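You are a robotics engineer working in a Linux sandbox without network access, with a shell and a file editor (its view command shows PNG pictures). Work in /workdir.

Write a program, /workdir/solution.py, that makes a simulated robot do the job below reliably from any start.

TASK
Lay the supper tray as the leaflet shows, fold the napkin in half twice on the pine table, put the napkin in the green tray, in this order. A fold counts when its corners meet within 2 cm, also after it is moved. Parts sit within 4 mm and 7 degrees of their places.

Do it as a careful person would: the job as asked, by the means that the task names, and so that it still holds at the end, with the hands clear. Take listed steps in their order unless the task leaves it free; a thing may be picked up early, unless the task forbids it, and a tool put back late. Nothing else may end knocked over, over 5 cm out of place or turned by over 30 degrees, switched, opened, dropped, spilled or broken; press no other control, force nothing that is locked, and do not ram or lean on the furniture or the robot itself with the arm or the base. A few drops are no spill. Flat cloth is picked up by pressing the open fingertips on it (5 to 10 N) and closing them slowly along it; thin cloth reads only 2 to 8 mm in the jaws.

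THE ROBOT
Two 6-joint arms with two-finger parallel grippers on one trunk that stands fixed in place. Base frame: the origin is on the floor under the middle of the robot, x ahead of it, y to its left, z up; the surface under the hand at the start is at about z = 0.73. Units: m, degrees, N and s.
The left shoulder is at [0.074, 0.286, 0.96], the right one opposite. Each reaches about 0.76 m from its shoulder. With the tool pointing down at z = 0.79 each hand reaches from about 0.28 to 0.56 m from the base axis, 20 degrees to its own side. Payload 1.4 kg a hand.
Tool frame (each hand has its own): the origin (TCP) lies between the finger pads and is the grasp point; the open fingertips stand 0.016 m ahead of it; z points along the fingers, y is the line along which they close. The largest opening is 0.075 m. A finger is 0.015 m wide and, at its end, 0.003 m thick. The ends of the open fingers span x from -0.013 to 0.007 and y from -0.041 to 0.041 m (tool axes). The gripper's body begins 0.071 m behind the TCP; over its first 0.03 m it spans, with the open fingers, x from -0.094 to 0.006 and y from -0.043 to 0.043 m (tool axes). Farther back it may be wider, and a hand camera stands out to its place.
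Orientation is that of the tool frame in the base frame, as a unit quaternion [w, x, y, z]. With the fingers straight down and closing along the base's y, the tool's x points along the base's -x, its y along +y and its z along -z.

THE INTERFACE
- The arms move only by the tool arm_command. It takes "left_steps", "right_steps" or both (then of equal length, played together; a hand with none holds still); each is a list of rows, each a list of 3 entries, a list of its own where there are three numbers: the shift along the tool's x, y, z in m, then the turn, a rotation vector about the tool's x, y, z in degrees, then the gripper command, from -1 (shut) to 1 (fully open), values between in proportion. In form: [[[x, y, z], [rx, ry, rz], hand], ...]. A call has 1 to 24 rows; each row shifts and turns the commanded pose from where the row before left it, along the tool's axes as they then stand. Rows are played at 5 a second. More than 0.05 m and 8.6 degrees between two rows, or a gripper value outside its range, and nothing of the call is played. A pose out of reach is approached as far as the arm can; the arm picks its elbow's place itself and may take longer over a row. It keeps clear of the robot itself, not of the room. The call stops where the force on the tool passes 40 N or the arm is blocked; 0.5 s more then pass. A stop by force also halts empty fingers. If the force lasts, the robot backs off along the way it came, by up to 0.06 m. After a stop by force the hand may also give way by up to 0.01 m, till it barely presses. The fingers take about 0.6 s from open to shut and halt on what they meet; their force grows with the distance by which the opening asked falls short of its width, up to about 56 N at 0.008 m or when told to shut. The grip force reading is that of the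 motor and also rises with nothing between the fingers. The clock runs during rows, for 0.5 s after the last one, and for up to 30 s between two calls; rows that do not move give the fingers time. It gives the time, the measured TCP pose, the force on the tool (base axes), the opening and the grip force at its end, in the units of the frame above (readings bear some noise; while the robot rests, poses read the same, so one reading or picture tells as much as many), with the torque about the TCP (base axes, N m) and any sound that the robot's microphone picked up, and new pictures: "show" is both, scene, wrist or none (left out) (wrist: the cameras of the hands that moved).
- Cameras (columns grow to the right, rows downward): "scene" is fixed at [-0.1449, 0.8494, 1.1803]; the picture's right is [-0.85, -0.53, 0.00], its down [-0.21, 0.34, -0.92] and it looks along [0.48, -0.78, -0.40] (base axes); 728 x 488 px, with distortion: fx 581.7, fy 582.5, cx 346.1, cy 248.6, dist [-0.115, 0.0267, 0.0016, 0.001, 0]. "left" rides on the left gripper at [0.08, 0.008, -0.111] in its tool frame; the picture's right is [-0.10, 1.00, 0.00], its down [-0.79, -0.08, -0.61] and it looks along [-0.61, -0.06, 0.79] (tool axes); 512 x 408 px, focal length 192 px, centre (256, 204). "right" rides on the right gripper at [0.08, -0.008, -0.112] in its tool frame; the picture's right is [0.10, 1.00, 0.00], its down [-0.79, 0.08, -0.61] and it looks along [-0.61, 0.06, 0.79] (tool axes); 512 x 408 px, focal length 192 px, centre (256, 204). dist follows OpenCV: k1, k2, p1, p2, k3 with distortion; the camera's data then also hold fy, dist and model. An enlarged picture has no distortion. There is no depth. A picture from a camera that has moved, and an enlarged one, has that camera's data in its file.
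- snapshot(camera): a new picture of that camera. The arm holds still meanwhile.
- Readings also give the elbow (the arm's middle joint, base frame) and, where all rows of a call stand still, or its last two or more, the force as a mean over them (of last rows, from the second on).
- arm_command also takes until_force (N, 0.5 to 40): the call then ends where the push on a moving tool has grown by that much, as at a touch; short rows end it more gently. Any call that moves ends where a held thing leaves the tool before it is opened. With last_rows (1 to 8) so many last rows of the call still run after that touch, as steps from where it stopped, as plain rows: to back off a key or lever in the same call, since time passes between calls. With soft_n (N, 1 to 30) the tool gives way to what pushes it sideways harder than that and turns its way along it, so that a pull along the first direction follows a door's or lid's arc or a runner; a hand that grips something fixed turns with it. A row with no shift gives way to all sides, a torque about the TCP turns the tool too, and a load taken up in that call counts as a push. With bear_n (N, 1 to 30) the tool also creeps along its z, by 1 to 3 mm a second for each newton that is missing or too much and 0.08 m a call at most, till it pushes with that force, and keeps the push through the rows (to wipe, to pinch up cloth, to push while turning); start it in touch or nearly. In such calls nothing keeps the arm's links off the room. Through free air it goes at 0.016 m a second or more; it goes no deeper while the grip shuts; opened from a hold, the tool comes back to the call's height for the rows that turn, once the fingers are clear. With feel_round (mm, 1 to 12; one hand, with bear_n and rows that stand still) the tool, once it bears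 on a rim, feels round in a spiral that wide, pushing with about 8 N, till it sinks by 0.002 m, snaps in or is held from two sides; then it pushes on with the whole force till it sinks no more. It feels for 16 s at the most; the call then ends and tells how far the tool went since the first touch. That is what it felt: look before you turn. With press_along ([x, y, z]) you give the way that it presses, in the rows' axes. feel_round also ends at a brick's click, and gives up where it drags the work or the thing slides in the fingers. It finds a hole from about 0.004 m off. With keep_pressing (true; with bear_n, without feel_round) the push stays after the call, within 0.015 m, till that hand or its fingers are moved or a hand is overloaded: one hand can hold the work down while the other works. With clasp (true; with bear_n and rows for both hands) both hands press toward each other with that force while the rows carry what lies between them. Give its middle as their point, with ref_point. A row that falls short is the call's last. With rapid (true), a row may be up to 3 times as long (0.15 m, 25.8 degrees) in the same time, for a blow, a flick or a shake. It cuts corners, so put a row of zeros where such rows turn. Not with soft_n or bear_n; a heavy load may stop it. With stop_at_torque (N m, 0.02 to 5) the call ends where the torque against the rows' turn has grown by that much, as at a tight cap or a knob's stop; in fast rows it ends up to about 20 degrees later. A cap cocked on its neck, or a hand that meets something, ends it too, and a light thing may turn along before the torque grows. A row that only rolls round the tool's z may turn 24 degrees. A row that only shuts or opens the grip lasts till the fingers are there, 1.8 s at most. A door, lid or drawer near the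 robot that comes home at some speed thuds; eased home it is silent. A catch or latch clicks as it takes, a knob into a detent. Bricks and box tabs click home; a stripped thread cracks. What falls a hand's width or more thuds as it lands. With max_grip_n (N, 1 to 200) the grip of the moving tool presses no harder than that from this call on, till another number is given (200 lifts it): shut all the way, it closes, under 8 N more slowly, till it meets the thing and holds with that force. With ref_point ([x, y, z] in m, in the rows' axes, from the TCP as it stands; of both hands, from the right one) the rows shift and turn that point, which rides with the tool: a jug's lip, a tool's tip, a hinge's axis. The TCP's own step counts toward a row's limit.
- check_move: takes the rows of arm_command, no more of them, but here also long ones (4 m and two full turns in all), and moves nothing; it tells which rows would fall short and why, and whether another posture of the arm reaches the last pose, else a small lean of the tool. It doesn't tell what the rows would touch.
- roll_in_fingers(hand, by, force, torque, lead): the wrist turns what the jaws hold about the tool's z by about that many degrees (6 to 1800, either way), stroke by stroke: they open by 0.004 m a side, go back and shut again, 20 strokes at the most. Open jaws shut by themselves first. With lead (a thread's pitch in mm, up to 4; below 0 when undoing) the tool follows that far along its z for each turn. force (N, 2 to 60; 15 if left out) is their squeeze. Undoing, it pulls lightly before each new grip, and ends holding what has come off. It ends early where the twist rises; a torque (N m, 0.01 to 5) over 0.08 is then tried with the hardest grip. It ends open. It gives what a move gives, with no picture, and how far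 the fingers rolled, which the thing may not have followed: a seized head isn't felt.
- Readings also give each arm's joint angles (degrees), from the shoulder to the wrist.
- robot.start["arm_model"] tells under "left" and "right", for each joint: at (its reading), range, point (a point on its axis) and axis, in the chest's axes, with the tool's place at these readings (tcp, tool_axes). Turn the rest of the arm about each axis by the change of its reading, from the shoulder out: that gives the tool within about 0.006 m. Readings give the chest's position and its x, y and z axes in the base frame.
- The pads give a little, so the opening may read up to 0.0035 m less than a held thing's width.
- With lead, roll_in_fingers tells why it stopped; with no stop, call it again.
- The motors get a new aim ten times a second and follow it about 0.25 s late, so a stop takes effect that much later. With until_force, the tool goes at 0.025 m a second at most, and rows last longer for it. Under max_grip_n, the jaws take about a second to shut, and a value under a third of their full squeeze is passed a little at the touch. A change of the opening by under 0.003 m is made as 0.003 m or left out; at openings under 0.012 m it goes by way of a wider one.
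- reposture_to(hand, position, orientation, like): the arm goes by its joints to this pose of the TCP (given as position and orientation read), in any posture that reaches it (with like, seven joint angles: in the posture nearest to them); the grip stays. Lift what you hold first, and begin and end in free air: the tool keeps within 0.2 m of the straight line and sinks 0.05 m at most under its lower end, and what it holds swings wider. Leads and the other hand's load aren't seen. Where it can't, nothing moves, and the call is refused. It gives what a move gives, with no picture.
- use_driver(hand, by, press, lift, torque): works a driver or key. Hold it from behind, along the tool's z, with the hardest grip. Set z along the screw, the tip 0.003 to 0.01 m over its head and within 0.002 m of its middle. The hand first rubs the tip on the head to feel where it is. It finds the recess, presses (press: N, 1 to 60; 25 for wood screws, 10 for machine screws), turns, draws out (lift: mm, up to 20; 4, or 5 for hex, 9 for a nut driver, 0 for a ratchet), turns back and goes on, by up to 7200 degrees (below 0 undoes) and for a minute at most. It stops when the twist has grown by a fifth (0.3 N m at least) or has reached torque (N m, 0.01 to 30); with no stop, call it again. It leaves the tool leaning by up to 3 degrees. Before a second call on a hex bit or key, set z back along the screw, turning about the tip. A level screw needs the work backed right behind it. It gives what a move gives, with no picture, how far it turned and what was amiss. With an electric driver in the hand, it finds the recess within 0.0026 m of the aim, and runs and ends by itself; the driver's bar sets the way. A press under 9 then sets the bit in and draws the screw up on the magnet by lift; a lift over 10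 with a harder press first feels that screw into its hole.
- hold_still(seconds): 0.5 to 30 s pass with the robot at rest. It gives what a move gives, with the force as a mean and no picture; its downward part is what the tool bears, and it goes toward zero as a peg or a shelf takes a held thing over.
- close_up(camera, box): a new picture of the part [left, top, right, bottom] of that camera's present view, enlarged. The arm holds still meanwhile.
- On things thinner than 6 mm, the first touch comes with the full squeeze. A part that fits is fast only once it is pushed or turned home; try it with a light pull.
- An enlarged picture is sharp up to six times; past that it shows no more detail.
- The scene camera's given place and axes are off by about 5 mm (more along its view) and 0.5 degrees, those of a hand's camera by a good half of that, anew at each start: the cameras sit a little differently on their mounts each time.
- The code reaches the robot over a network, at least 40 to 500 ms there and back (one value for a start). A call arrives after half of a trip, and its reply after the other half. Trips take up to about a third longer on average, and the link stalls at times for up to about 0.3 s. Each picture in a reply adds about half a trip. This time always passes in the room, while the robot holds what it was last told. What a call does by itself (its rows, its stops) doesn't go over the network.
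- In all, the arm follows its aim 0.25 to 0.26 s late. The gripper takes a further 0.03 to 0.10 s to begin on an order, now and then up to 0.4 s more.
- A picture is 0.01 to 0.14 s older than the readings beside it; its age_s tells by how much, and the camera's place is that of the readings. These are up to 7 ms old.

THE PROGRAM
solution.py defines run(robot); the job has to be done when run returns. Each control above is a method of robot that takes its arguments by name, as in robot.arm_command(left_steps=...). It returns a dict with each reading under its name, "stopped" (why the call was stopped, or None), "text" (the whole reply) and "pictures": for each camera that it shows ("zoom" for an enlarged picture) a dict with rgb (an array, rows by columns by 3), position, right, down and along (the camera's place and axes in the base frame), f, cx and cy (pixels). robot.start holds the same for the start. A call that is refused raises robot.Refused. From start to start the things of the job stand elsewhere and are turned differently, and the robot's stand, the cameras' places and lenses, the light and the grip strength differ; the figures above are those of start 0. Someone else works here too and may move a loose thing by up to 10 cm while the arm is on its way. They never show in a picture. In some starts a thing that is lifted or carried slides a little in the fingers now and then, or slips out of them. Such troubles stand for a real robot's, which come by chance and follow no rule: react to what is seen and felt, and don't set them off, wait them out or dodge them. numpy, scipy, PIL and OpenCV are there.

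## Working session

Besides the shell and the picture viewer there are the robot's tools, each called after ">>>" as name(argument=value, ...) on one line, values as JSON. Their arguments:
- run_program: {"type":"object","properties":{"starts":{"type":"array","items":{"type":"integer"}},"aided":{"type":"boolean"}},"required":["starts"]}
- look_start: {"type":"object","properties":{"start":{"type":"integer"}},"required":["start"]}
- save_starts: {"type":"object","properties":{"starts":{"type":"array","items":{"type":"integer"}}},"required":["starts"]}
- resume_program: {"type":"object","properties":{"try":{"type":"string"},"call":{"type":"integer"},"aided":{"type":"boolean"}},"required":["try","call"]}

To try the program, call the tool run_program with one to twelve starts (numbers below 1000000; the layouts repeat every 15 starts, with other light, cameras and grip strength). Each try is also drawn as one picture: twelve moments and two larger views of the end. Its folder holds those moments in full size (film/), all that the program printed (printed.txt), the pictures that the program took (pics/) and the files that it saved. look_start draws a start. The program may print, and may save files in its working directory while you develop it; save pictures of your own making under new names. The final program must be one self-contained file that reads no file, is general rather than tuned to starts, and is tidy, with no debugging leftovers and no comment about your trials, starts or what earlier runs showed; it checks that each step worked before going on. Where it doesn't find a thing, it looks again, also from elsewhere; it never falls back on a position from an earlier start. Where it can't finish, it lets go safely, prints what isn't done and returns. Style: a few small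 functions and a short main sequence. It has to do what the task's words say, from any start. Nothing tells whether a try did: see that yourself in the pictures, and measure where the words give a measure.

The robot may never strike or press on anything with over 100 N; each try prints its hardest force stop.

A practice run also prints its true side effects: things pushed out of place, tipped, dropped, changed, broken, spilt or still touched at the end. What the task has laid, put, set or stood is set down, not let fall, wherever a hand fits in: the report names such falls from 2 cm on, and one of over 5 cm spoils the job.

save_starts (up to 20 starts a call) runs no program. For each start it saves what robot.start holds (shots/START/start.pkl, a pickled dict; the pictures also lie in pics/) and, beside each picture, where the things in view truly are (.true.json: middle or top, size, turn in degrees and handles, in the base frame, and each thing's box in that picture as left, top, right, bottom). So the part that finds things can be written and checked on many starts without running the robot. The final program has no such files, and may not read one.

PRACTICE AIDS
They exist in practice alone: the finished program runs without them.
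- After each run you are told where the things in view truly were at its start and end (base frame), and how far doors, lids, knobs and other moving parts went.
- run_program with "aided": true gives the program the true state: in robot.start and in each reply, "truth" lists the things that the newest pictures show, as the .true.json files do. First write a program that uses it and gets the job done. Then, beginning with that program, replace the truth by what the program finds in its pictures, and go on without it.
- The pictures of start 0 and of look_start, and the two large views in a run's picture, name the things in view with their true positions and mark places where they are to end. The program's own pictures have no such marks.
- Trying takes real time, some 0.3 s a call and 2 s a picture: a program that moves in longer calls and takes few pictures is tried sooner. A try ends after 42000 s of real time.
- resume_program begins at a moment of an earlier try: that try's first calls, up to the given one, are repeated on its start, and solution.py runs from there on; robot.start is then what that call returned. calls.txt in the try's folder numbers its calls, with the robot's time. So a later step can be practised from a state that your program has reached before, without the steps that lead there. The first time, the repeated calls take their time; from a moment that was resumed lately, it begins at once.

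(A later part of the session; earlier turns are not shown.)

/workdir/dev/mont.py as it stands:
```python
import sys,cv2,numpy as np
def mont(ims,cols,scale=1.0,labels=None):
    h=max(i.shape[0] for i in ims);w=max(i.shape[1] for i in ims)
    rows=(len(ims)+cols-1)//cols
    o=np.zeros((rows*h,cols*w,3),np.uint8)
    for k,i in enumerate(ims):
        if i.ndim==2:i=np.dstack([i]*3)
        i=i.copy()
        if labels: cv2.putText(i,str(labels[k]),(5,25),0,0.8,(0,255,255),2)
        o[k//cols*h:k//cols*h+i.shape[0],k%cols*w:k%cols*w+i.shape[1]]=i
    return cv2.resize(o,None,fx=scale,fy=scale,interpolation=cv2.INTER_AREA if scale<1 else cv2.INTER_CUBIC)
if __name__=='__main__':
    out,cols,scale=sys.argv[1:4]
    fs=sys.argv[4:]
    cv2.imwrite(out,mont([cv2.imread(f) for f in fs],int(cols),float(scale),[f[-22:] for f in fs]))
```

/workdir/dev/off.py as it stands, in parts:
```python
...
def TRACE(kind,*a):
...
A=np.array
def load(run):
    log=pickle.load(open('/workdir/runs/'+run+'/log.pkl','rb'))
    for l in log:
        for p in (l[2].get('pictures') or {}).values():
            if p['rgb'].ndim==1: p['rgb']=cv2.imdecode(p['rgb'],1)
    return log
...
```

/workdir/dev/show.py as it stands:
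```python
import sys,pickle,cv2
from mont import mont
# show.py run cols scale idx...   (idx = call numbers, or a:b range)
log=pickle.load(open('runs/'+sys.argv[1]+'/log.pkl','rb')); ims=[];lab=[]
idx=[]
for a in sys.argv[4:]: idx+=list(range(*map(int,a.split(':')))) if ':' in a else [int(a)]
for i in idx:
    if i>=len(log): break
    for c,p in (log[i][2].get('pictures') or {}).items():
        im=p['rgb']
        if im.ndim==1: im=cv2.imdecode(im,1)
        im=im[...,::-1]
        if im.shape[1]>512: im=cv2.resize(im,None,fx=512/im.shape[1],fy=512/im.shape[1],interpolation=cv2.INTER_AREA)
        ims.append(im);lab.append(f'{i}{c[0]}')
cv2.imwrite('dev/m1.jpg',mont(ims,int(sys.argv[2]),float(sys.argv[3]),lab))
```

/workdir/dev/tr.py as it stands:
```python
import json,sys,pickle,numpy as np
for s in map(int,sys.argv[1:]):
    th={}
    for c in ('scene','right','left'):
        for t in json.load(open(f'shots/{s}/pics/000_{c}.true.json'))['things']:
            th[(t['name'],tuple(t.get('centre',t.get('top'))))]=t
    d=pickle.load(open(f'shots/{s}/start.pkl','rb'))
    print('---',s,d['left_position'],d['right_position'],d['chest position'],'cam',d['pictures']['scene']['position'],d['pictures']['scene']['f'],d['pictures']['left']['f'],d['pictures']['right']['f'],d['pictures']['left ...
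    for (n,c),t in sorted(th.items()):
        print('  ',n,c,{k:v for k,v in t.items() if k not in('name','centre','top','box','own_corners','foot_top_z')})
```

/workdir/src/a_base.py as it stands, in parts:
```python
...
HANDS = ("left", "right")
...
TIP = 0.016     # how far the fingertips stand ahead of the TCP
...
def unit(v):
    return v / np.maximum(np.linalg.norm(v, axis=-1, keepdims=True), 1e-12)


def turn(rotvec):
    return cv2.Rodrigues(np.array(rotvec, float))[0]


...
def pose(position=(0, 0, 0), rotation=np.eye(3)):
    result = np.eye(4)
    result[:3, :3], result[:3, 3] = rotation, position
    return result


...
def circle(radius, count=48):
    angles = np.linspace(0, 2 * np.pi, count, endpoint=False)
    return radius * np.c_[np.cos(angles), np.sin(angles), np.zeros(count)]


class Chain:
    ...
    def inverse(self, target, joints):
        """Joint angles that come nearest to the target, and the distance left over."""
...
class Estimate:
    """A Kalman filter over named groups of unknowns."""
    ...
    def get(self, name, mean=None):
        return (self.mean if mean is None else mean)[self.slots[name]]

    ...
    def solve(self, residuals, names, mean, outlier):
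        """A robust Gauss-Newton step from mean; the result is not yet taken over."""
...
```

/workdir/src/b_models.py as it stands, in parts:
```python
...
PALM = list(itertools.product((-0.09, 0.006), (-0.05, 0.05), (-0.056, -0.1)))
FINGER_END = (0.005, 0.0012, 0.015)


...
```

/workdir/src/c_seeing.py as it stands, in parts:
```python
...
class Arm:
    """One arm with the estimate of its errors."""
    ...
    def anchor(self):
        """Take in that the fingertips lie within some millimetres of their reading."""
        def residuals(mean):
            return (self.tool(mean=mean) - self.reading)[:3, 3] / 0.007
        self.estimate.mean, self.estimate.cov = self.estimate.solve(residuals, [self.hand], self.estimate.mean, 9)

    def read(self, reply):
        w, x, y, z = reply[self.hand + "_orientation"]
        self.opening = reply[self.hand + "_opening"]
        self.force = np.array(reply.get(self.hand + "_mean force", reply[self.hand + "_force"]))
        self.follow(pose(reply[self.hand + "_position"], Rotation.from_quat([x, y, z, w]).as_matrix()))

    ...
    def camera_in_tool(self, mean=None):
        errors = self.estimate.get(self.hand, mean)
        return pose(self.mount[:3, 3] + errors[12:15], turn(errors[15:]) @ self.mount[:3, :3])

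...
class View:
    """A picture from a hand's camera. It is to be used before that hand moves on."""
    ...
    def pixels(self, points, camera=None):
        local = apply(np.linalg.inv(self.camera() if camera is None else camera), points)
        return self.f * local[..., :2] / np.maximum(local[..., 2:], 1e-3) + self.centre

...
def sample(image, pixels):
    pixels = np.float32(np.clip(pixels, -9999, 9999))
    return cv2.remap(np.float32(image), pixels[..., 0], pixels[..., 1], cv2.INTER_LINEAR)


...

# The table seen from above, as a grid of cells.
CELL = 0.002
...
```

View /workdir/dev/m1.jpg

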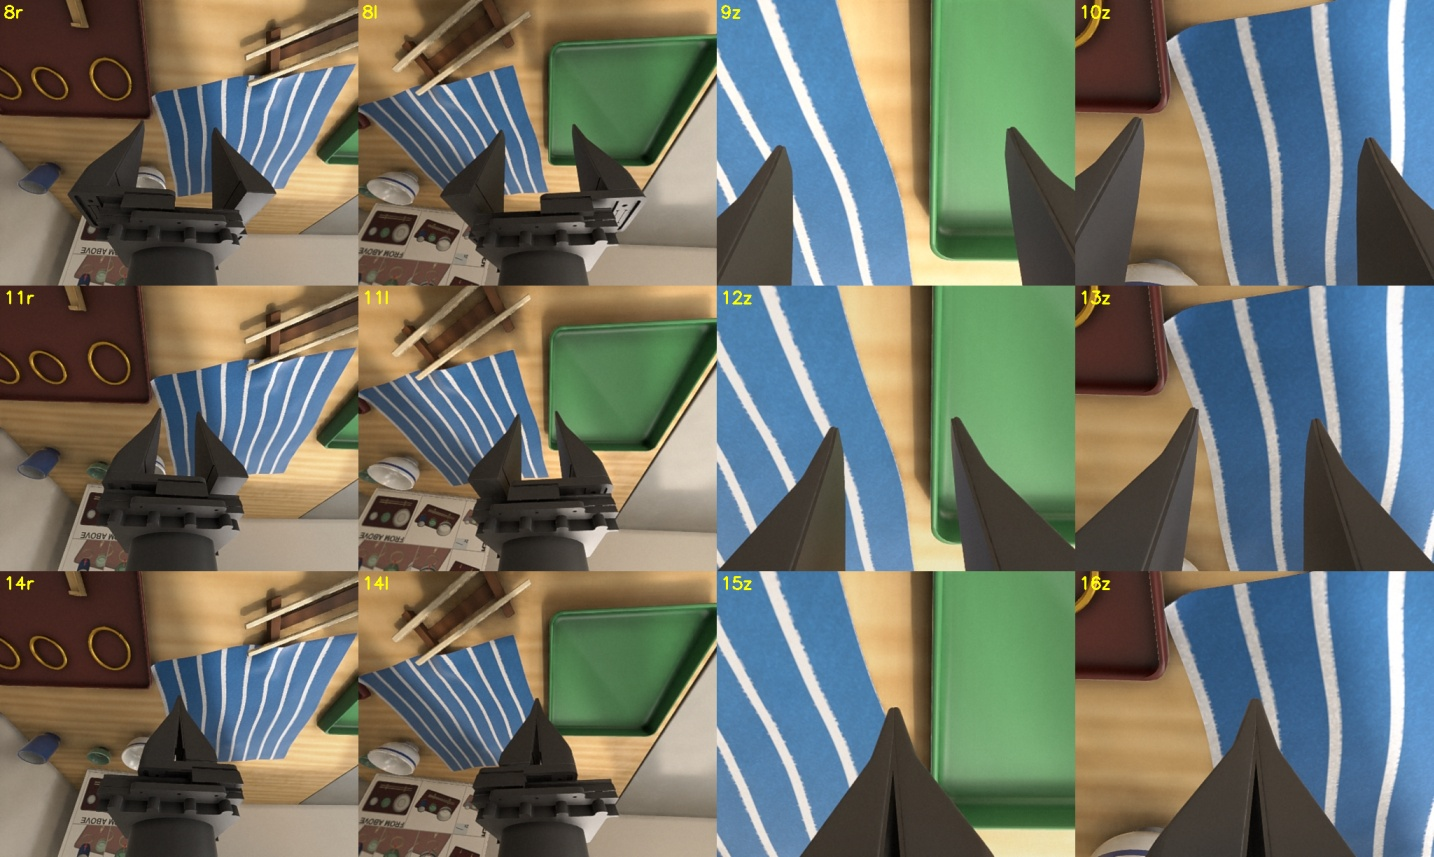

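```bash
cd /workdir && python3 dev/show.py 004_start15 4 0.7 3:16 && python3 dev/tr.py 0 6 | cut -c1-330; cat runs/004_start15/printed.txt | tail -5 | cut -c1-300
```

```text
--- 0 [0.2716, 0.0385, 0.9446] [0.3353, -0.2084, 0.9439] [0.0003, -0.0001, 0.9601] cam [-0.1449  0.8494  1.1803] 581.7 191.9 191.9 (408, 512, 3)
   basket (0.486, 0.309, 0.735) {'size': [0.202, 0.202], 'yaw': -77.0}
   chopstick stand (0.29, 0.063, 0.736) {'size': [0.142, 0.07, 0.013], 'yaw': -105.0, 'tilt': 0}
   green tray (0.486, 0.309, 0.745) {'size': [0.21, 0.21, 0.03], 'yaw': -77.0, 'tilt': 0}
   long chopstick (0.271, 0.068, 0.747) {'size': [0.21, 0.007, 0.007], 'yaw': 75.0, 'tilt': 0}
   long chopstick (0.308, 0.058, 0.747) {'size': [0.21, 0.007, 0.007], 'yaw': 75.0, 'tilt': 0}
   napkin (0.53, 0.02, 0.73) {'corners': [[0.37, -0.138, 0.731], [0.693, -0.151, 0.731], [0.698, 0.172, 0.731], [0.376, 0.184, 0.731]], 'top_z': 0.733, 'lies_open': 1.0}
   pine table (0.598, -0.01, 0.73) {'size': [0.93, 0.78], 'yaw': 90.0}
   relish dish (0.62, -0.396, 0.743) {'size': [0.058, 0.057, 0.027], 'yaw': 120.0, 'tilt': 0}
   rice bowl (0.555, -0.229, 0.757) {'size': [0.1, 0.098, 0.055], 'yaw': 175.0, 'tilt': 0}
   supper tray (0.333, -0.285, 0.742) {'size': [0.275, 0.17, 0.025], 'yaw': -90.0, 'tilt': 0}
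   tea cup (0.498, -0.352, 0.759) {'size': [0.054, 0.053, 0.058], 'yaw': 41.0, 'tilt': 0}
--- 6 [0.2699, 0.0319, 0.9449] [0.3305, -0.2201, 0.944] [0.0001, 0.0001, 0.96] cam [-0.0529  0.8417  1.2012] 570.9 191.9 191.9 (408, 512, 3)
   basket (0.439, 0.25, 0.735) {'size': [0.202, 0.202], 'yaw': -102.0}
   chopstick stand (0.305, -0.03, 0.736) {'size': [0.142, 0.07, 0.013], 'yaw': -84.0, 'tilt': 0}
   green tray (0.439, 0.25, 0.745) {'size': [0.21, 0.21, 0.03], 'yaw': -102.0, 'tilt': 0}
   long chopstick (0.286, -0.032, 0.747) {'size': [0.21, 0.007, 0.007], 'yaw': 96.0, 'tilt': 0}
   long chopstick (0.324, -0.028, 0.747) {'size': [0.21, 0.007, 0.007], 'yaw': 96.0, 'tilt': 0}
   napkin (0.481, -0.026, 0.74) {'corners': [[0.386, -0.133, 0.731], [0.608, -0.142, 0.731], [0.602, 0.091, 0.731], [0.378, 0.108, 0.731]], 'top_z': 0.766, 'lies_open': 0.55}
   pine table (0.598, -0.06, 0.73) {'size': [0.93, 0.78], 'yaw': 90.0}
   relish dish (0.717, -0.376, 0.743) {'size': [0.058, 0.057, 0.027], 'yaw': 162.0, 'tilt': 0}
   rice bowl (0.517, -0.218, 0.757) {'size': [0.1, 0.098, 0.055], 'yaw': -164.0, 'tilt': 0}
   supper tray (0.333, -0.335, 0.742) {'size': [0.275, 0.17, 0.025], 'yaw': -90.0, 'tilt': 0}
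   tea cup (0.495, -0.363, 0.759) {'size': [0.054, 0.053, 0.058], 'yaw': 15.0, 'tilt': 0}
```

View /workdir/dev/m1.jpg

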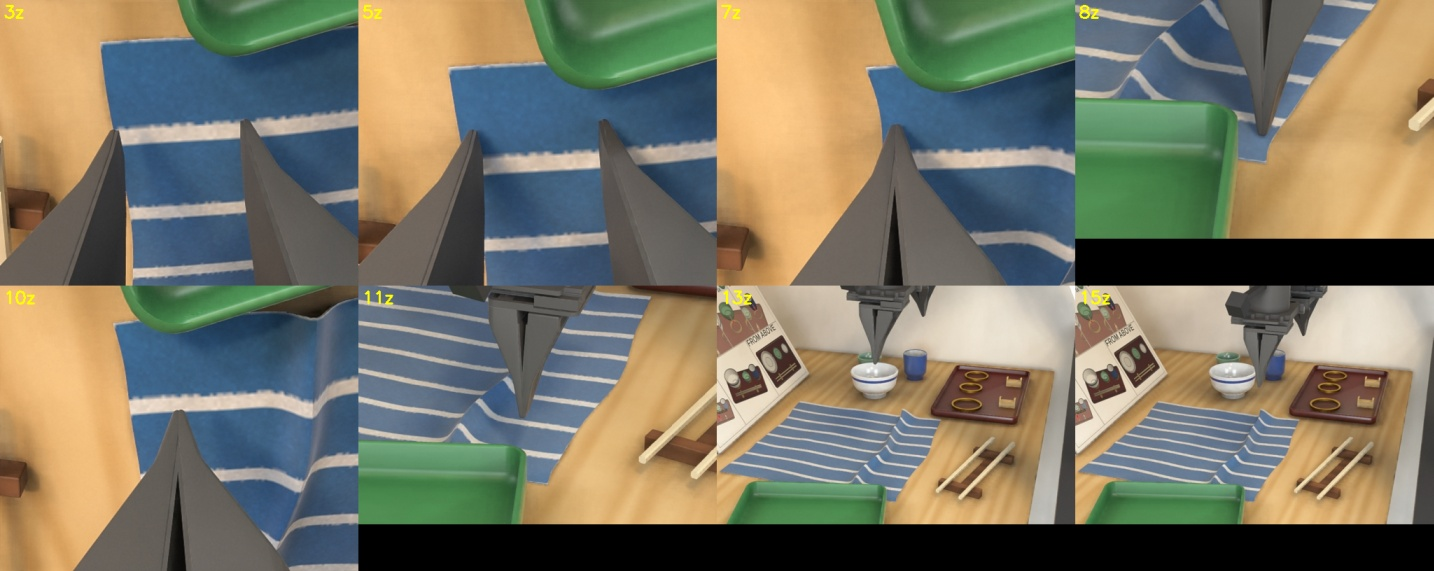

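```bash
cd /workdir/dev && cat > t3.py <<'E'
from off import *
for run in ('003_start4','003_start5','005_start13'):
    log=load(run); s=log[0][2]; est=Estimate(); arms={h:Arm(h,s,est) for h in HANDS}
    aim={h:arms[h].reading.copy() for h in HANDS}; L={h:[] for h in HANDS}; D={h:[] for h in HANDS}
    for n,k,r in log[1:]:
        if n!='arm_command': continue
        for h in HANDS:
            if h+'_steps' not in k: continue
            a=arms[h]; prev=None
            for row in k[h+'_steps']:
                if np.abs(row[0]).max()+np.abs(row[1]).max()>0: prev=aim[h]
                aim[h]=aim[h]@pose(row[0],turn(np.radians(row[1])))
            a.read(r)
            if prev is None: continue
            q=a.chain.inverse(aim[h],a.joints)[0]
            L[h].append(np.degrees(q-a.joints)); D[h].append(np.degrees(q-a.chain.inverse(prev,a.joints)[0]))
    for h in HANDS:
        l,d=A(L[h]),A(D[h]); print(run,h,len(l))
        ok=np.abs(l).max(1)<2
        for sg in (1,-1):
            print('  ',sg,[ (round(float(np.median(l[ok&(sg*d[:,j]>.3),j])),2),round(float(np.std(l[ok&(sg*d[:,j]>.3),j])),2)) if (ok&(sg*d[:,j]>.3)).any() else None for j in range(6)])
E
python3 t3.py
cat > t4.py <<'E'
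from off import *
R=[]
for s in range(20):
    st=pickle.load(open(f'/workdir/shots/{s}/start.pkl','rb')); est=Estimate()
    for h in HANDS:
        a=Arm(h,st,est); v=View(a,st['pictures'][h])
        ends=(A(FINGER_END)+[0,a.opening/2,0])*[[1,1,1],[1,-1,1]]
        u=v.pixels(ends,a.camera_in_tool())
        im=cv2.resize(st['pictures'][h]['rgb'][150:215,185:330,::-1],None,fx=2.5,fy=2.5,interpolation=cv2.INTER_CUBIC)
        for p in u: cv2.circle(im,tuple(np.int32((p+.5-[185,150])*2.5).tolist()),2,(0,255,255),-1)
        R.append(im)
cv2.imwrite('m1.jpg',mont(R,4,1.0))
E
python3 t4.py
```

```text
003_start4 left 25
   1 [(0.07, 0.12), (0.24, 0.26), (0.33, 0.19), (-0.08, 0.33), (0.11, 0.1), (0.34, 0.21)]
   -1 [(-0.03, 0.19), (-0.45, 0.06), (0.05, 0.37), (-0.28, 0.14), (-0.39, 0.14), (-0.19, 0.26)]
003_start4 right 43
   1 [(0.19, 0.14), (0.29, 0.16), (0.01, 0.2), (0.38, 0.18), (0.29, 0.14), (0.21, 0.23)]
   -1 [(-0.14, 0.2), (-0.13, 0.13), (-0.41, 0.16), (-0.1, 0.3), (-0.28, 0.14), (-0.1, 0.23)]
003_start5 left 25
   1 [(0.12, 0.15), (0.14, 0.2), (0.58, 0.36), (0.01, 0.18), (0.07, 0.17), (0.24, 0.23)]
   -1 [(-0.29, 0.19), (-0.58, 0.35), (0.02, 0.25), (-0.57, 0.37), (-0.34, 0.11), (-0.2, 0.2)]
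003_start5 right 43
   1 [(0.11, 0.18), (0.2, 0.25), (0.37, 0.26), (0.17, 0.27), (0.22, 0.09), (0.06, 0.24)]
   -1 [(-0.05, 0.18), (-0.21, 0.19), (-0.06, 0.4), (-0.32, 0.23), (-0.28, 0.18), (-0.18, 0.24)]
005_start13 left 3
   1 [(0.09, 0.0), (0.24, 0.1), (-0.19, 0.0), None, None, (0.2, 0.0)]
   -1 [(0.05, 0.0), (0.09, 0.0), None, (-0.18, 0.07), None, (0.0, 0.04)]
005_start13 right 7
   1 [(0.02, 0.0), (0.28, 0.0), (0.05, 0.43), (0.27, 0.0), None, (0.02, 0.0)]
   -1 [(0.11, 0.43), (-0.49, 0.25), (0.05, 0.0), (-0.15, 0.51), (0.0, 0.0), (-0.01, 0.51)]
```

View /workdir/dev/m1.jpg

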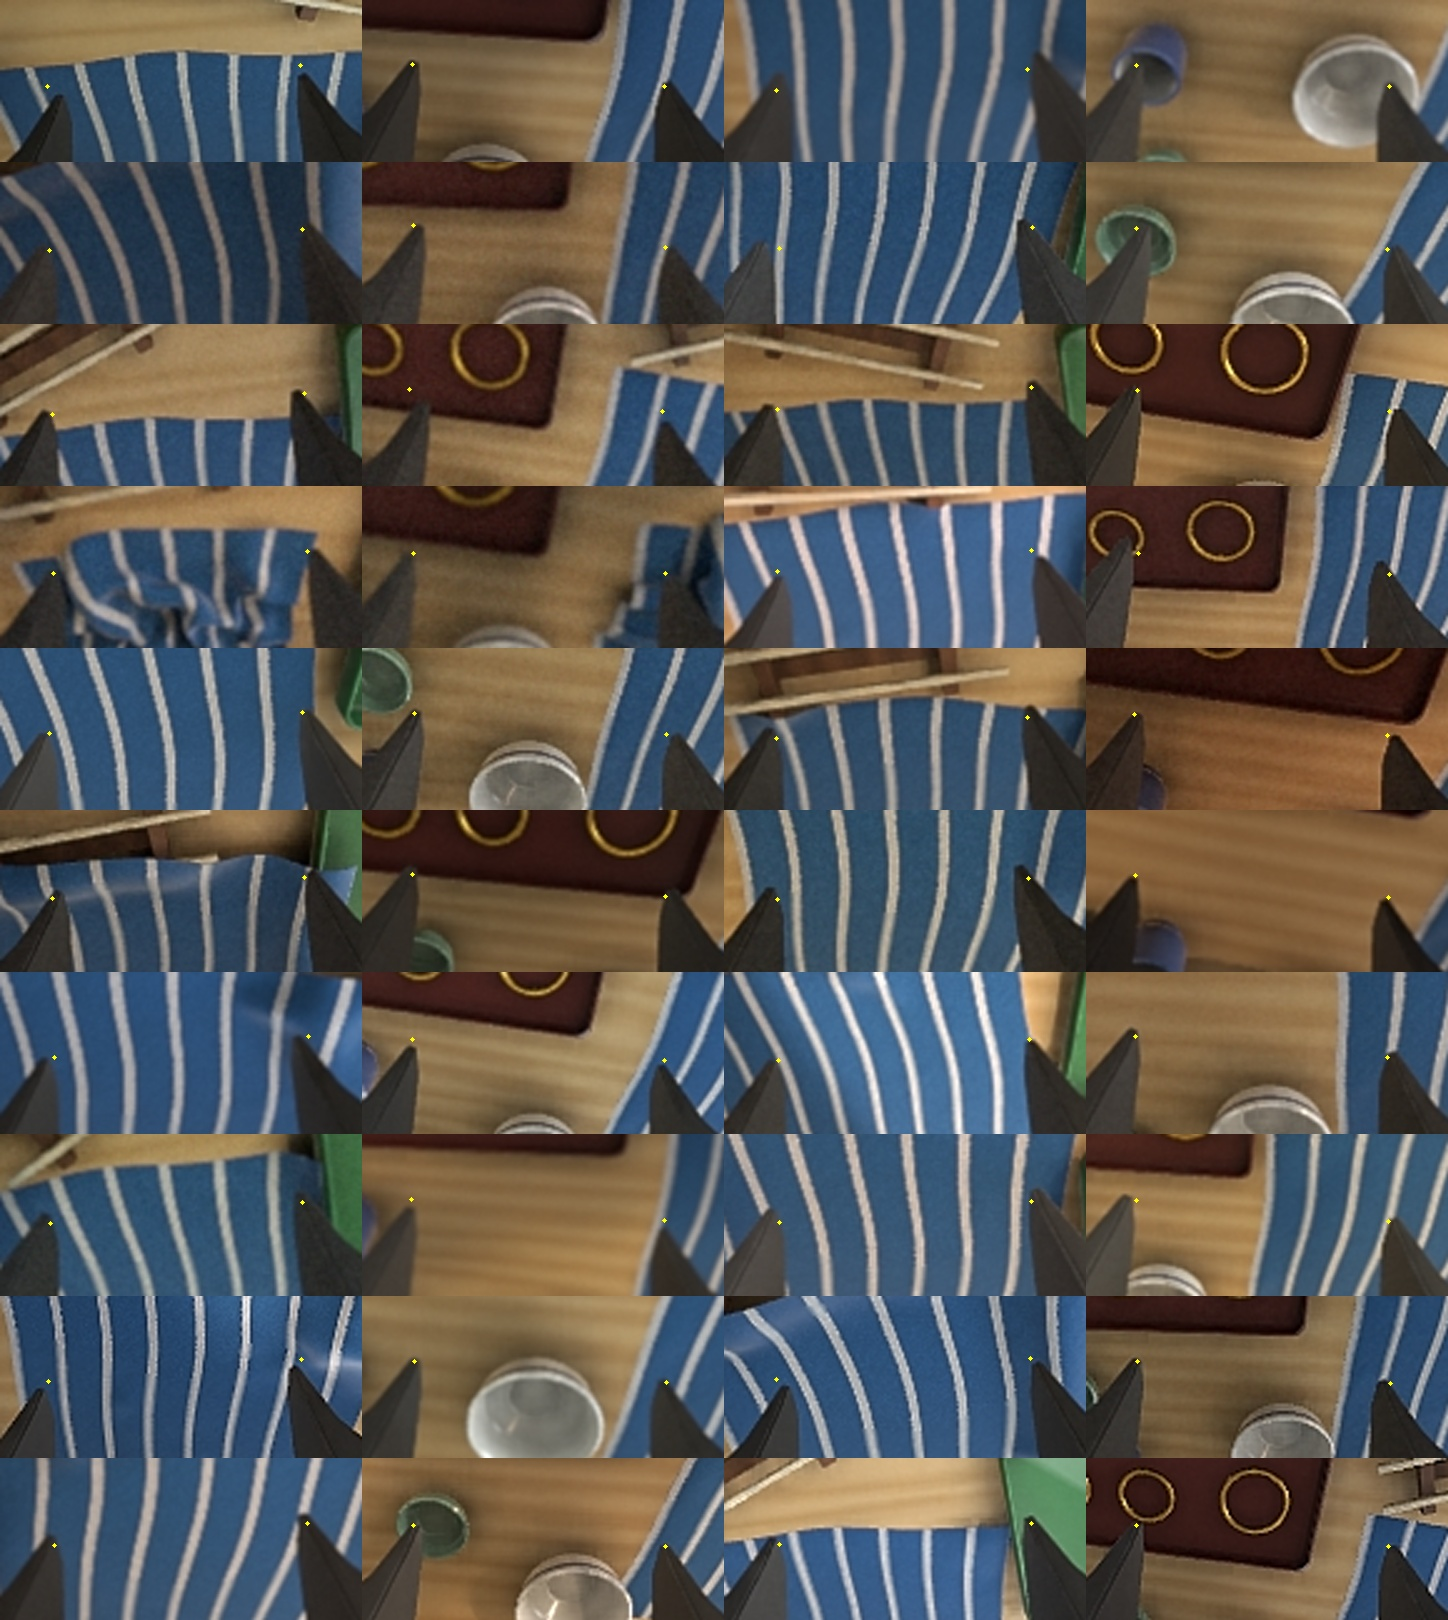

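```bash
cd /workdir/dev && cat > t4.py <<'E'
from off import *
log=load('005_start13'); s=log[0][2]; est=Estimate(); arms={h:Arm(h,s,est) for h in HANDS}
END=A([(0.006,0,TIP),(0.006,0.0025,TIP-.001),(-0.008,0,TIP),(-0.008,0.002,TIP),(-0.02,0,0.004),(0.005,0.0075,-0.012),(0.005,0,-0.012)])
R=[]
for i,h,j in ((9,'left',8),(10,'right',8),(12,'left',11),(13,'right',11)):
    a=arms[h]; a.read(log[j][2]); v=View(a,log[i][2]['pictures']['zoom']); im=np.uint8(v.rgb[...,::-1]).copy()
    lg=np.log(v.rgb+10)
    for side in (1,-1):
        P=(END+[0,a.opening/2,0])*[1,side,1]; u=v.pixels(P,a.camera_in_tool())
        hull=cv2.convexHull(np.float32(u))[:,0]
        # gradient matching along the outline
        gx,gy=[cv2.Sobel(cv2.GaussianBlur(lg,(0,0),1.5),-1,*d) for d in((1,0),(0,1))]
        best=[]
        pts=[];nn=[]
        for p,q in ((u[0],u[2]),(u[2],u[4]),(u[1],u[5]),(u[0],u[1])):
            k=int(np.linalg.norm(p-q)/3)+1; pts+=list(np.linspace(p,q,k)); nn+=[unit(q-p)[::-1]*[-1,1]]*k
        pts=A(pts);nn=A(nn)
        sh=np.stack(np.meshgrid(np.arange(-40,41),np.arange(-40,41)),-1).reshape(-1,1,2)
        g=sample(gx,pts+sh)*nn[:,:1]+sample(gy,pts+sh)*nn[:,1:]
        sc=np.sqrt(np.linalg.norm(g,axis=2)).mean(1); d=sh[sc.argmax(),0]; print(i,side,d)
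        cv2.polylines(im,[np.int32((hull+d)*16)],True,(0,255,255),1,cv2.LINE_AA,4)
    R.append(im[140:330])
cv2.imwrite('m1.jpg',mont(R,2,1.5))
E
python3 t4.py
```

```text
9 1 [2 5]
9 -1 [-9  3]
10 1 [ 7 -4]
10 -1 [-4 -8]
12 1 [-1  3]
12 -1 [-7  3]
13 1 [ 5 -5]
13 -1 [-2 -7]
```

View /workdir/dev/m1.jpg

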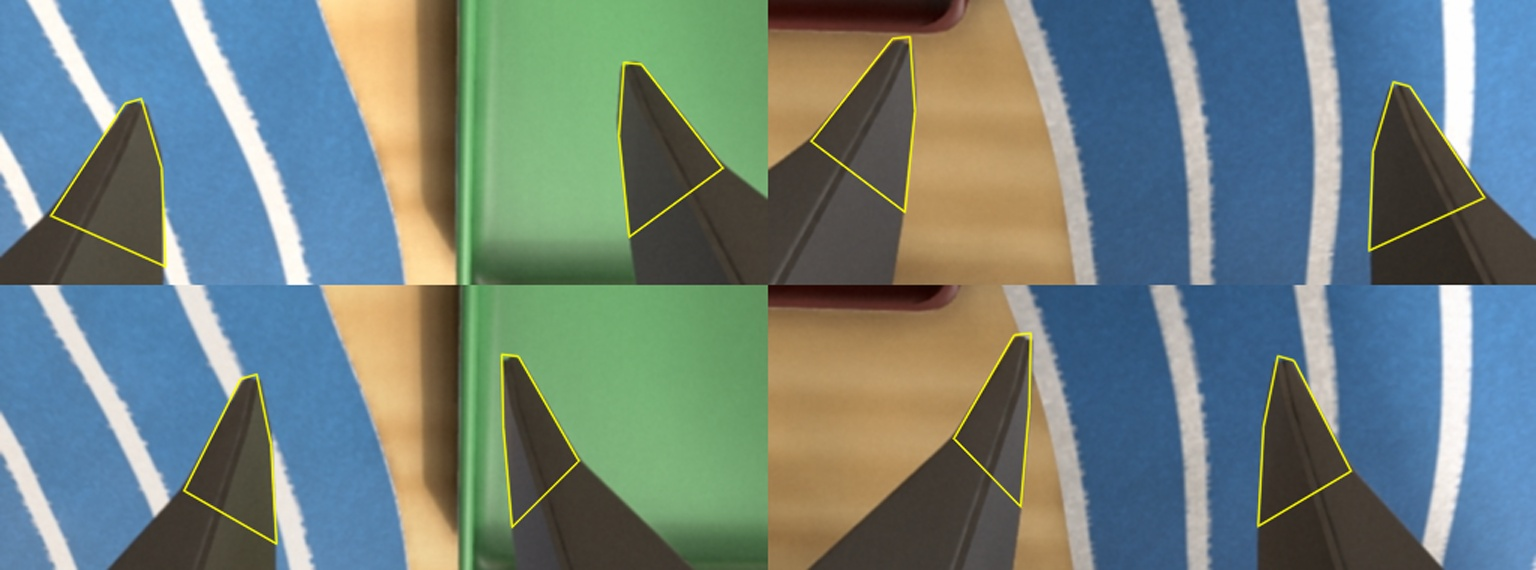

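```bash
cd /workdir && python3 - <<'E'
import re
p='src/b_models.py'; s=open(p).read()
s=s.replace("FINGER_END = (0.005, 0.0012, 0.015)\n","""FINGER_END = np.array([(0.005, 0.0077, -0.012), (0.006, 0.0027, 0.015), (0.006, 0.0002, TIP),
                       (-0.008, 0.0002, TIP), (-0.02, 0.0002, 0.004)])
""")
open(p,'w').write(s)
p='src/c_seeing.py'; s=open(p).read()
s=s.replace('''# The table seen from above''','''def fit_fingers(view):
    """Correct the camera's place on the hand by where the ends of the open fingers show."""
    arm = view.arm
    ends = [(FINGER_END + [0, arm.opening / 2, 0]) * [1, side, 1] for side in (1, -1)]
    slopes = np.gradient(cv2.GaussianBlur(np.log(view.rgb + 10), (0, 0), view.f / 400), axis=(1, 0))
    shifts = np.array(list(itertools.product(np.linspace(-0.07, 0.07, 85) * view.f, repeat=2)))
    seen = []
    for end in ends:
        corners = view.pixels(end, arm.camera_in_tool())
        outline = np.concatenate([np.linspace(a, b, count, endpoint=False)
                                  for a, b, count in zip(corners, corners[1:], (24, 4, 12, 12))])
        along, lines = unit(np.diff(outline, axis=0)), outline[:-1] + shifts[:, None]
        step = sample(slopes[0], lines) * along[:, 1:] - sample(slopes[1], lines) * along[:, :1]
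        seen.append(corners[2] + shifts[np.sqrt(np.linalg.norm(step, axis=2)).sum(axis=1).argmax()])

    def residuals(mean):
        expected = view.pixels([end[2] for end in ends], arm.camera_in_tool(mean))
        return np.ravel(expected - seen) / (0.003 * view.f)

    arm.estimate.update(residuals, [arm.hand], 6)
    TRACE("fingers", np.round(residuals(arm.estimate.mean), 1))  # DEV


# The table seen from above''')
s=s.replace("self.estimate.mean, self.estimate.cov = self.estimate.solve(residuals, [self.hand], self.estimate.mean, 9)","self.estimate.update(residuals, [self.hand], 9)")
open(p,'w').write(s)
p='src/a_base.py'; s=open(p).read()
s=s.rstrip()+'''

    def update(self, residuals, names, outlier):
        self.mean, self.cov = self.solve(residuals, names, self.mean, outlier)


'''
open(p,'w').write(s)
E
cd dev; cat > t4.py <<'E'
from off import *
E=[]
VERB[0]=False
for s in range(20):
    st=pickle.load(open(f'/workdir/shots/{s}/start.pkl','rb')); est=Estimate()
    for h in HANDS:
        a=Arm(h,st,est); v=View(a,st['pictures'][h]); t=time.time(); VERB[0]=True; fit_fingers(v); e=est.get(h); E.append(np.r_[e[12:15]*1e3,np.degrees(e[15:])]); print(s,h,E[-1].round(1),round(time.time()-t,2))
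print(np.median(E,0),np.mean(E,0),np.std(E,0))
E
python3 t4.py | paste - - 
```

```text
   fingers [ 0.3  0.1 -0.6 -0.8]	0 left [ 5.6 -1.5 -1.  -0.   0.1  0.1] 0.09
   fingers [-0.1  0.4  0.1 -0.4]	0 right [-0.4 -0.6  0.7 -0.  -0.   0.1] 0.06
   fingers [-0.2 -1.   0.3  1. ]	1 left [-4.4 -2.6 -0.2  0.2 -0.1 -0.2] 0.08
   fingers [-0.1 -0.4  0.   0.4]	1 right [-0.3 -0.4  0.9  0.1  0.  -0.1] 0.06
   fingers [-0.  -0.5 -0.1 12.9]	2 left [ 0.1 -2.  -1.3  0.1 -0.  -0.1] 0.06
   fingers [-0.1  0.5  0.  -0.6]	2 right [ 0.9 -1.7  0.7 -0.   0.   0.1] 0.06
   fingers [-0.6 -0.9  0.2  0.7]	3 left [-3.7  3.9  3.2  0.  -0.  -0.2] 0.06
   fingers [ 0.  -1.2 -0.2  1.3]	3 right [-0.5 -2.8 -0.2  0.2 -0.  -0.2] 0.06
   fingers [-0.1 -0.4  0.1  0.4]	4 left [-0.1  2.   1.2  0.   0.  -0.1] 0.06
   fingers [ 0.3  0.4 -0.7 -1.5]	4 right [ 6.3 -3.  -1.7 -0.   0.1  0.2] 0.06
   fingers [-0.5 -0.1  0.3 -0. ]	5 left [-3.3  1.   4.3 -0.  -0.  -0. ] 0.05
   fingers [-0.4  0.   0.6 -0.1]	5 right [-3.9 -0.6  5.9  0.  -0.   0. ] 0.06
   fingers [-0.3 -2.8  0.3  3.2]	6 left [-0.8 -1.9  0.8  0.3 -0.  -0.4] 0.06
   fingers [-1.8 18.   1.8 -0.1]	6 right [-8.  -2.8 16.4  0.   0.   0.2] 0.07
   fingers [-0.3 -0.3  0.4  0.6]	7 left [ 0.5 -1.3  5.2  0.1  0.1 -0.1] 0.06
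   fingers [ 0.1 -1.5  0.   1.5]	7 right [-3.1  3.1 -0.9  0.1 -0.1 -0.3] 0.06
   fingers [-0.3 -2.3  0.3  2.6]	8 left [-0.9 -1.   0.8  0.2 -0.  -0.4] 0.06
   fingers [-0.2 -0.5  0.4  0.5]	8 right [-2.1 -1.6  3.9  0.1  0.  -0.1] 0.07
   fingers [-0.4 -0.8  0.4  0.5]	9 left [-4.3  0.3  2.8  0.1 -0.1 -0.2] 0.07
   fingers [-0.2 -0.1  0.3  0.1]	9 right [-0.9 -1.6  3.2  0.1  0.   0. ] 0.06
   fingers [-0.1  0.7  0.  -0.8]	10 left [-1.4 -1.8  0.4 -0.1 -0.   0.2] 0.06
   fingers [-0.3 -0.3  0.3  0.1]	10 right [-3.3 -0.6  2.8  0.  -0.  -0. ] 0.06
   fingers [ 0.1 -0.2  0.   0.3]	11 left [-1.8  2.  -1.6 -0.  -0.1 -0.1] 0.05
   fingers [ 0.  -0.5 -0.   0.4]	11 right [ 1.7  0.7  1.3  0.   0.  -0.1] 0.05
   fingers [ 1.  -0.6 -0.9 16.2]	12 left [ 5.2  0.8 -5.7  0.   0.  -0.1] 0.05
   fingers [ 0.   0.2  0.  -0.4]	12 right [ 3.   0.3  1.6 -0.   0.1  0.1] 0.05
   fingers [-0.3 -1.1  0.3  1.1]	13 left [-0.8  0.5  2.9  0.1  0.  -0.2] 0.05
   fingers [-0.3 -0.7  0.3  0.6]	13 right [-2.9 -0.1  3.6  0.1 -0.  -0.1] 0.05
   fingers [ 1.  15.7 -0.4 -0. ]	14 left [ 1.2  3.3 -5.8 -0.1 -0.   0. ] 0.05
   fingers [-0.1 -0.5  0.1  0.4]	14 right [ 2.7  0.2  3.1  0.1  0.1 -0.1] 0.05
   fingers [ 0.6 14.2 -0.2 -0.1]	15 left [-1.1  3.5 -4.4 -0.1 -0.1  0. ] 0.06
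   fingers [-0.6 -0.6  0.4  0.4]	15 right [-4.5  0.9  6.9  0.1 -0.  -0.1] 0.06
   fingers [ 0.4 -3.4 -0.3  3. ]	16 left [ 3.5  1.3 -2.8  0.2  0.  -0.4] 0.07
   fingers [ 0.2 -0.3 -0.2  0.2]	16 right [ 1.5  0.1 -0.9  0.   0.  -0.1] 0.06
   fingers [ 0.   0.8 -0.1 -1. ]	17 left [ 2.5 -2.1  1.3 -0.1  0.1  0.2] 0.06
   fingers [ 0.3 -0.3 -0.2  0.3]	17 right [ 1.6  0.9 -1.4  0.   0.  -0.1] 0.06
   fingers [-0.1 -0.5  0.1  0.5]	18 left [-1.6  1.  -0.1  0.  -0.  -0.1] 0.06
   fingers [-0.   0.3  0.  -0.4]	18 right [ 1.  -0.1  0.6 -0.   0.   0.1] 0.06
   fingers [-0.3 -0.7  0.3  0.7]	19 left [-1.9  1.   1.6  0.1 -0.  -0.2] 0.07
   fingers [-0.1 -0.8  0.1  0.8]	19 right [-0.6 -0.6  1.8  0.1  0.  -0.1] 0.06
[-0.715  -0.0807  0.871   0.0427  0.0014 -0.0794] [-0.4851 -0.1048  1.2436  0.0467  0.0048 -0.0694] [2.9412 1.7698 3.6753 0.0877 0.0468 0.1556]	
```

```bash
cd /workdir && cat dev/e1.py; cd dev; python3 t.py | cut -c1-170 | head -30; cd ..; python3 - <<'E'
import json,glob,numpy as np,pickle
for s in range(15):
    th={}
    for c in ('scene','right','left'):
        for t in json.load(open(f'shots/{s}/pics/000_{c}.true.json'))['things']: th[t['name']]=t
    d=pickle.load(open(f'shots/{s}/start.pkl','rb'))
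    f=lambda n:'%.2f,%.2f'%tuple(th[n].get('centre',th[n].get('top'))[:2]) if n in th else '-'
    print(s,'tray',f('supper tray'),'bowl',f('rice bowl'),'dish',f('relish dish'),'cup',f('tea cup'),'stand',f('chopstick stand'),th['chopstick stand']['yaw'],'green',f('green tray'),th['green tray']['yaw'],'nap',f('napkin'),np.round(d['left_position'][:2],2),np.round(d['right_position'][:2],2))
E
```

```text
def main(r,m):
    A=np.array
    for i in range(2): x=m.go(right=m.cmd['right'])
    print(x['text'])
    m.go(left=(A([.28,.3,.93]),ori(0,0)),right=(A([.28,-.3,.93]),ori(0,0)),show='both')
    for i in range(2): m.go(right=m.cmd['right'])
    for d in ([2,0,0],[2,0,0],[2,0,0],[-2,0,0],[-2,0,0],[-2,0,0],[0,2,0],[0,2,0],[0,2,0],[0,-2,0],[0,-2,0],[0,-2,0],[0,0,2],[0,0,2],[0,0,2],[0,0,-2],[0,0,-2],[0,0,-2]):
        m.go(right=(m.cmd['right'][0]+A(d)/1000,ori()))
    T={t['name']:t for t in r.start['truth']}
    rng=np.random.default_rng(0)
    for k in range(24):
        G={}
        for h,n in(('right','supper tray'),('left','green tray')):
            c=A(T[n]['centre'])
            yaw=rng.uniform(-80,80); tilt=rng.uniform(-10,25)
            u=A([np.cos(np.radians(yaw)),np.sin(np.radians(yaw)),0])
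            z=rng.uniform(.83,.93)
            p=c-u*(z-.73)*np.tan(np.radians(tilt+5))+rng.uniform(-.06,.06,3); p[2]=z; p[0]=max(p[0],.29); p[1]=np.clip(p[1],-.36,.4)
            G[h]=(p,ori(yaw,tilt),[1,1,0,-1][k%4])
        m.go(**G,show='wrist')
tray 0.7870043 0.40800000000000025 -0.3119999999999996 0
0 r [-1.2 -0.7  0.4] [-3.1  4.4  0.3] [(True, (247, 247, 247, 0.23))] 0.8
green tray 0.90570897 0.40600000000000025 0.22800000000000087 8
0 l [-0.5  0.9  4.1] [ 4.6 -0.1 -0.3] [(True, (79, 79, 79, 0.01)), (False, (239, 121, 91, 0.26))] 0.7
3 r [-2.6 -2.6 -0.4] [0.7 0.1 2.1] [(True, (181, 180, 180, 0.12)), (True, (51, 49, 47, 0.24))] 0.2
3 l [0.  3.1 0.7] [ 0.1 -0.7 -0.5] [(True, (74, 74, 74, 0.11)), (True, (17, 17, 17, 0.01))] 0.2
24 r [ 2.7 -3.7  0.8] [ 0.2 -0.3  0.3] [(True, (179, 179, 179, 0.22)), (True, (86, 83, 82, 0.13))] 0.2
24 l [ 1.7  1.4 -3.8] [-0.   0.  -0.4] [(True, (75, 75, 75, 0.11)), (False, None)] 0.1
25 r [ 0.9 -0.5 -0.7] [-0.  -0.  -0.1] [(True, (236, 236, 236, 0.11)), (False, None)] 0.1
25 l [ 4.3  2.2 -0.8] [-0.3  0.1 -0.2] [(True, (65, 65, 65, 0.1)), (True, (236, 218, 213, 0.24))] 0.2
26 r [-1.   1.1  0.4] [0.2 0.1 0. ] [(True, (245, 245, 245, 0.21)), (True, (75, 72, 71, 0.13))] 0.1
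26 l [ 2.7  0.9 -1.4] [-0.  -0.1 -0.1] [(True, (77, 77, 77, 0.1)), (False, None)] 0.1
27 r [-2.7  1.  -1.4] [0.1 0.2 0.1] [(True, (246, 246, 246, 0.13)), (True, (36, 35, 34, 0.12))] 0.1
27 l [ 0.5  1.3 -0.1] [ 0.1 -0.1 -0. ] [(True, (70, 70, 70, 0.11)), (False, None)] 0.1
28 r [-0.4 -2.6  1.4] [ 0.1 -0.2 -0.1] [(True, (246, 245, 245, 0.22)), (False, None)] 0.1
28 l [ 1.9 -1.3 -1.2] [-0.2 -0.1  0.1] [(True, (83, 83, 83, 0.1)), (True, (87, 86, 85, 0.13))] 0.1
29 r [ 1.3  1.2 -0.5] [ 0.2  0.  -0.1] [(True, (230, 230, 230, 0.11)), (False, None)] 0.1
29 l [-2.9 -0.2  0.3] [-0.   0.2 -0.1] [(True, (86, 86, 85, 0.11)), (True, (37, 24, 24, 0.01))] 0.1
30 r [-1.7 -0.4 -0.1] [-0.1  0.2 -0.1] [(True, (215, 214, 214, 0.12)), (False, None)] 0.1
30 l [ 0.5  1.4 -0.6] [ 0.  -0.1  0.1] [(True, (93, 93, 93, 0.1)), (False, None)] 0.1
31 r [-0.7  1.1  1.2] [ 0.1 -0.1  0.1] [(True, (255, 255, 255, 0.12)), (False, None)] 0.1
31 l [ 0.3  2.  -0. ] [-0.2 -0.1  0. ] [(True, (71, 71, 71, 0.1)), (False, None)] 0.1
45 r [1.7 1.9 0.3] [-0.2 -0.2  0.1] [(True, (204, 204, 204, 0.19)), (False, None)] 0.1
45 l [-0.8 -0.9  0. ] [-0.1 -0.1 -0.1] [(True, (98, 98, 98, 0.12)), (False, None)] 0.1
46 r [-0.2  0.7  0.4] [ 0.2 -0.1 -0. ] [(True, (185, 185, 185, 0.12)), (False, None)] 0.1
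46 l [ 0.6 -0.   0.2] [-0.  -0.1 -0. ] [(True, (75, 75, 75, 0.1)), (False, None)] 0.1
47 r [ 0.1 -0.6 -1.7] [-0.1  0.  -0.2] [(True, (240, 240, 240, 0.22)), (False, None)] 0.1
47 l [ 0.9 -0.2  0.6] [0.2 0.  0.1] [(True, (94, 94, 94, 0.12)), (False, None)] 0.1
[ 0.1  0.1 -0.1  2.5  2.5 -0.1] [ 7.6 -3.2 -4.4] [ 3.  -0.7 -5. ] [ 0.2  1.3 -1. ] [-0.4 -0.2 -0. ]
[ 0.2 -1.1  1.7  4.6  1.  -1.9] [24.7  3.1 -6.8] [ 5.5 -1.6 -4.5] [ 2.4 -2.  -0.8] [0.1 0.1 0. ]
0 tray 0.33,-0.28 bowl 0.56,-0.23 dish 0.62,-0.40 cup 0.50,-0.35 stand 0.29,0.06 -105.0 green 0.49,0.31 -77.0 nap 0.53,0.02 [0.27 0.04] [ 0.34 -0.21]
1 tray 0.28,-0.28 bowl 0.48,-0.20 dish 0.61,-0.36 cup 0.47,-0.36 stand 0.24,0.04 -106.0 green 0.29,0.30 -102.0 nap 0.42,0.04 [0.27 0.03] [ 0.34 -0.28]
2 tray 0.33,-0.34 bowl 0.53,-0.21 dish 0.48,-0.42 cup 0.56,-0.38 stand 0.29,-0.04 -80.0 green 0.37,0.23 -87.0 nap 0.46,0.00 [0.27 0.04] [ 0.32 -0.23]
3 tray 0.28,-0.28 bowl 0.50,-0.19 dish 0.44,-0.31 cup 0.56,-0.41 stand 0.25,0.09 -79.0 green 0.36,0.33 -92.0 nap 0.42,0.04 [0.26 0.08] [ 0.33 -0.22]
4 tray 0.38,-0.34 bowl 0.59,-0.24 dish 0.56,-0.38 cup 0.66,-0.37 stand 0.34,-0.05 -68.0 green 0.42,0.27 -80.0 nap 0.57,-0.00 [0.27 0.02] [ 0.34 -0.21]
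5 tray 0.38,-0.28 bowl 0.55,-0.18 dish 0.69,-0.26 cup 0.69,-0.40 stand 0.34,0.02 -105.0 green 0.41,0.30 -75.0 nap 0.56,0.02 [0.26 0.07] [ 0.33 -0.22]
6 tray 0.33,-0.34 bowl 0.52,-0.22 dish 0.72,-0.38 cup 0.49,-0.36 stand 0.30,-0.03 -84.0 green 0.44,0.25 -102.0 nap 0.48,-0.03 [0.27 0.03] [ 0.33 -0.22]
7 tray 0.38,-0.28 bowl 0.62,-0.20 dish 0.54,-0.36 cup 0.69,-0.39 stand 0.31,0.01 -93.0 green 0.48,0.30 -89.0 nap 0.51,0.04 [0.27 0.04] [ 0.28 -0.19]
8 tray 0.28,-0.28 bowl 0.53,-0.20 dish 0.45,-0.32 cup 0.55,-0.34 stand 0.25,0.05 -92.0 green 0.35,0.32 -100.0 nap 0.49,0.02 [0.32 0.08] [ 0.34 -0.2 ]
9 tray 0.38,-0.28 bowl 0.62,-0.17 dish 0.69,-0.31 cup 0.56,-0.36 stand 0.34,0.01 -87.0 green 0.45,0.30 -90.0 nap 0.54,0.05 [0.27 0.05] [ 0.38 -0.28]
10 tray 0.38,-0.39 bowl 0.60,-0.28 dish 0.55,-0.46 cup 0.65,-0.46 stand 0.36,-0.08 -86.0 green 0.41,0.20 -92.0 nap 0.52,-0.04 [0.27 0.02] [ 0.35 -0.37]
11 tray 0.28,-0.28 bowl 0.57,-0.18 dish 0.51,-0.42 cup 0.52,-0.33 stand 0.24,0.01 -79.0 green 0.30,0.33 -92.0 nap 0.45,0.05 [0.27 0.05] [ 0.33 -0.27]
12 tray 0.28,-0.39 bowl 0.49,-0.28 dish 0.62,-0.34 cup 0.43,-0.46 stand 0.22,-0.09 -79.0 green 0.41,0.20 -70.0 nap 0.46,-0.04 [ 0.27 -0.03] [ 0.25 -0.3 ]
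13 tray 0.28,-0.28 bowl 0.53,-0.17 dish 0.57,-0.30 cup 0.52,-0.42 stand 0.24,0.09 -66.0 green 0.35,0.32 -91.0 nap 0.45,0.03 [0.26 0.08] [ 0.35 -0.19]
14 tray 0.33,-0.39 bowl 0.63,-0.49 dish 0.62,-0.27 cup 0.49,-0.49 stand 0.28,-0.03 -65.0 green 0.37,0.21 -82.0 nap 0.52,-0.05 [ 0.27 -0.01] [ 0.33 -0.32]
```

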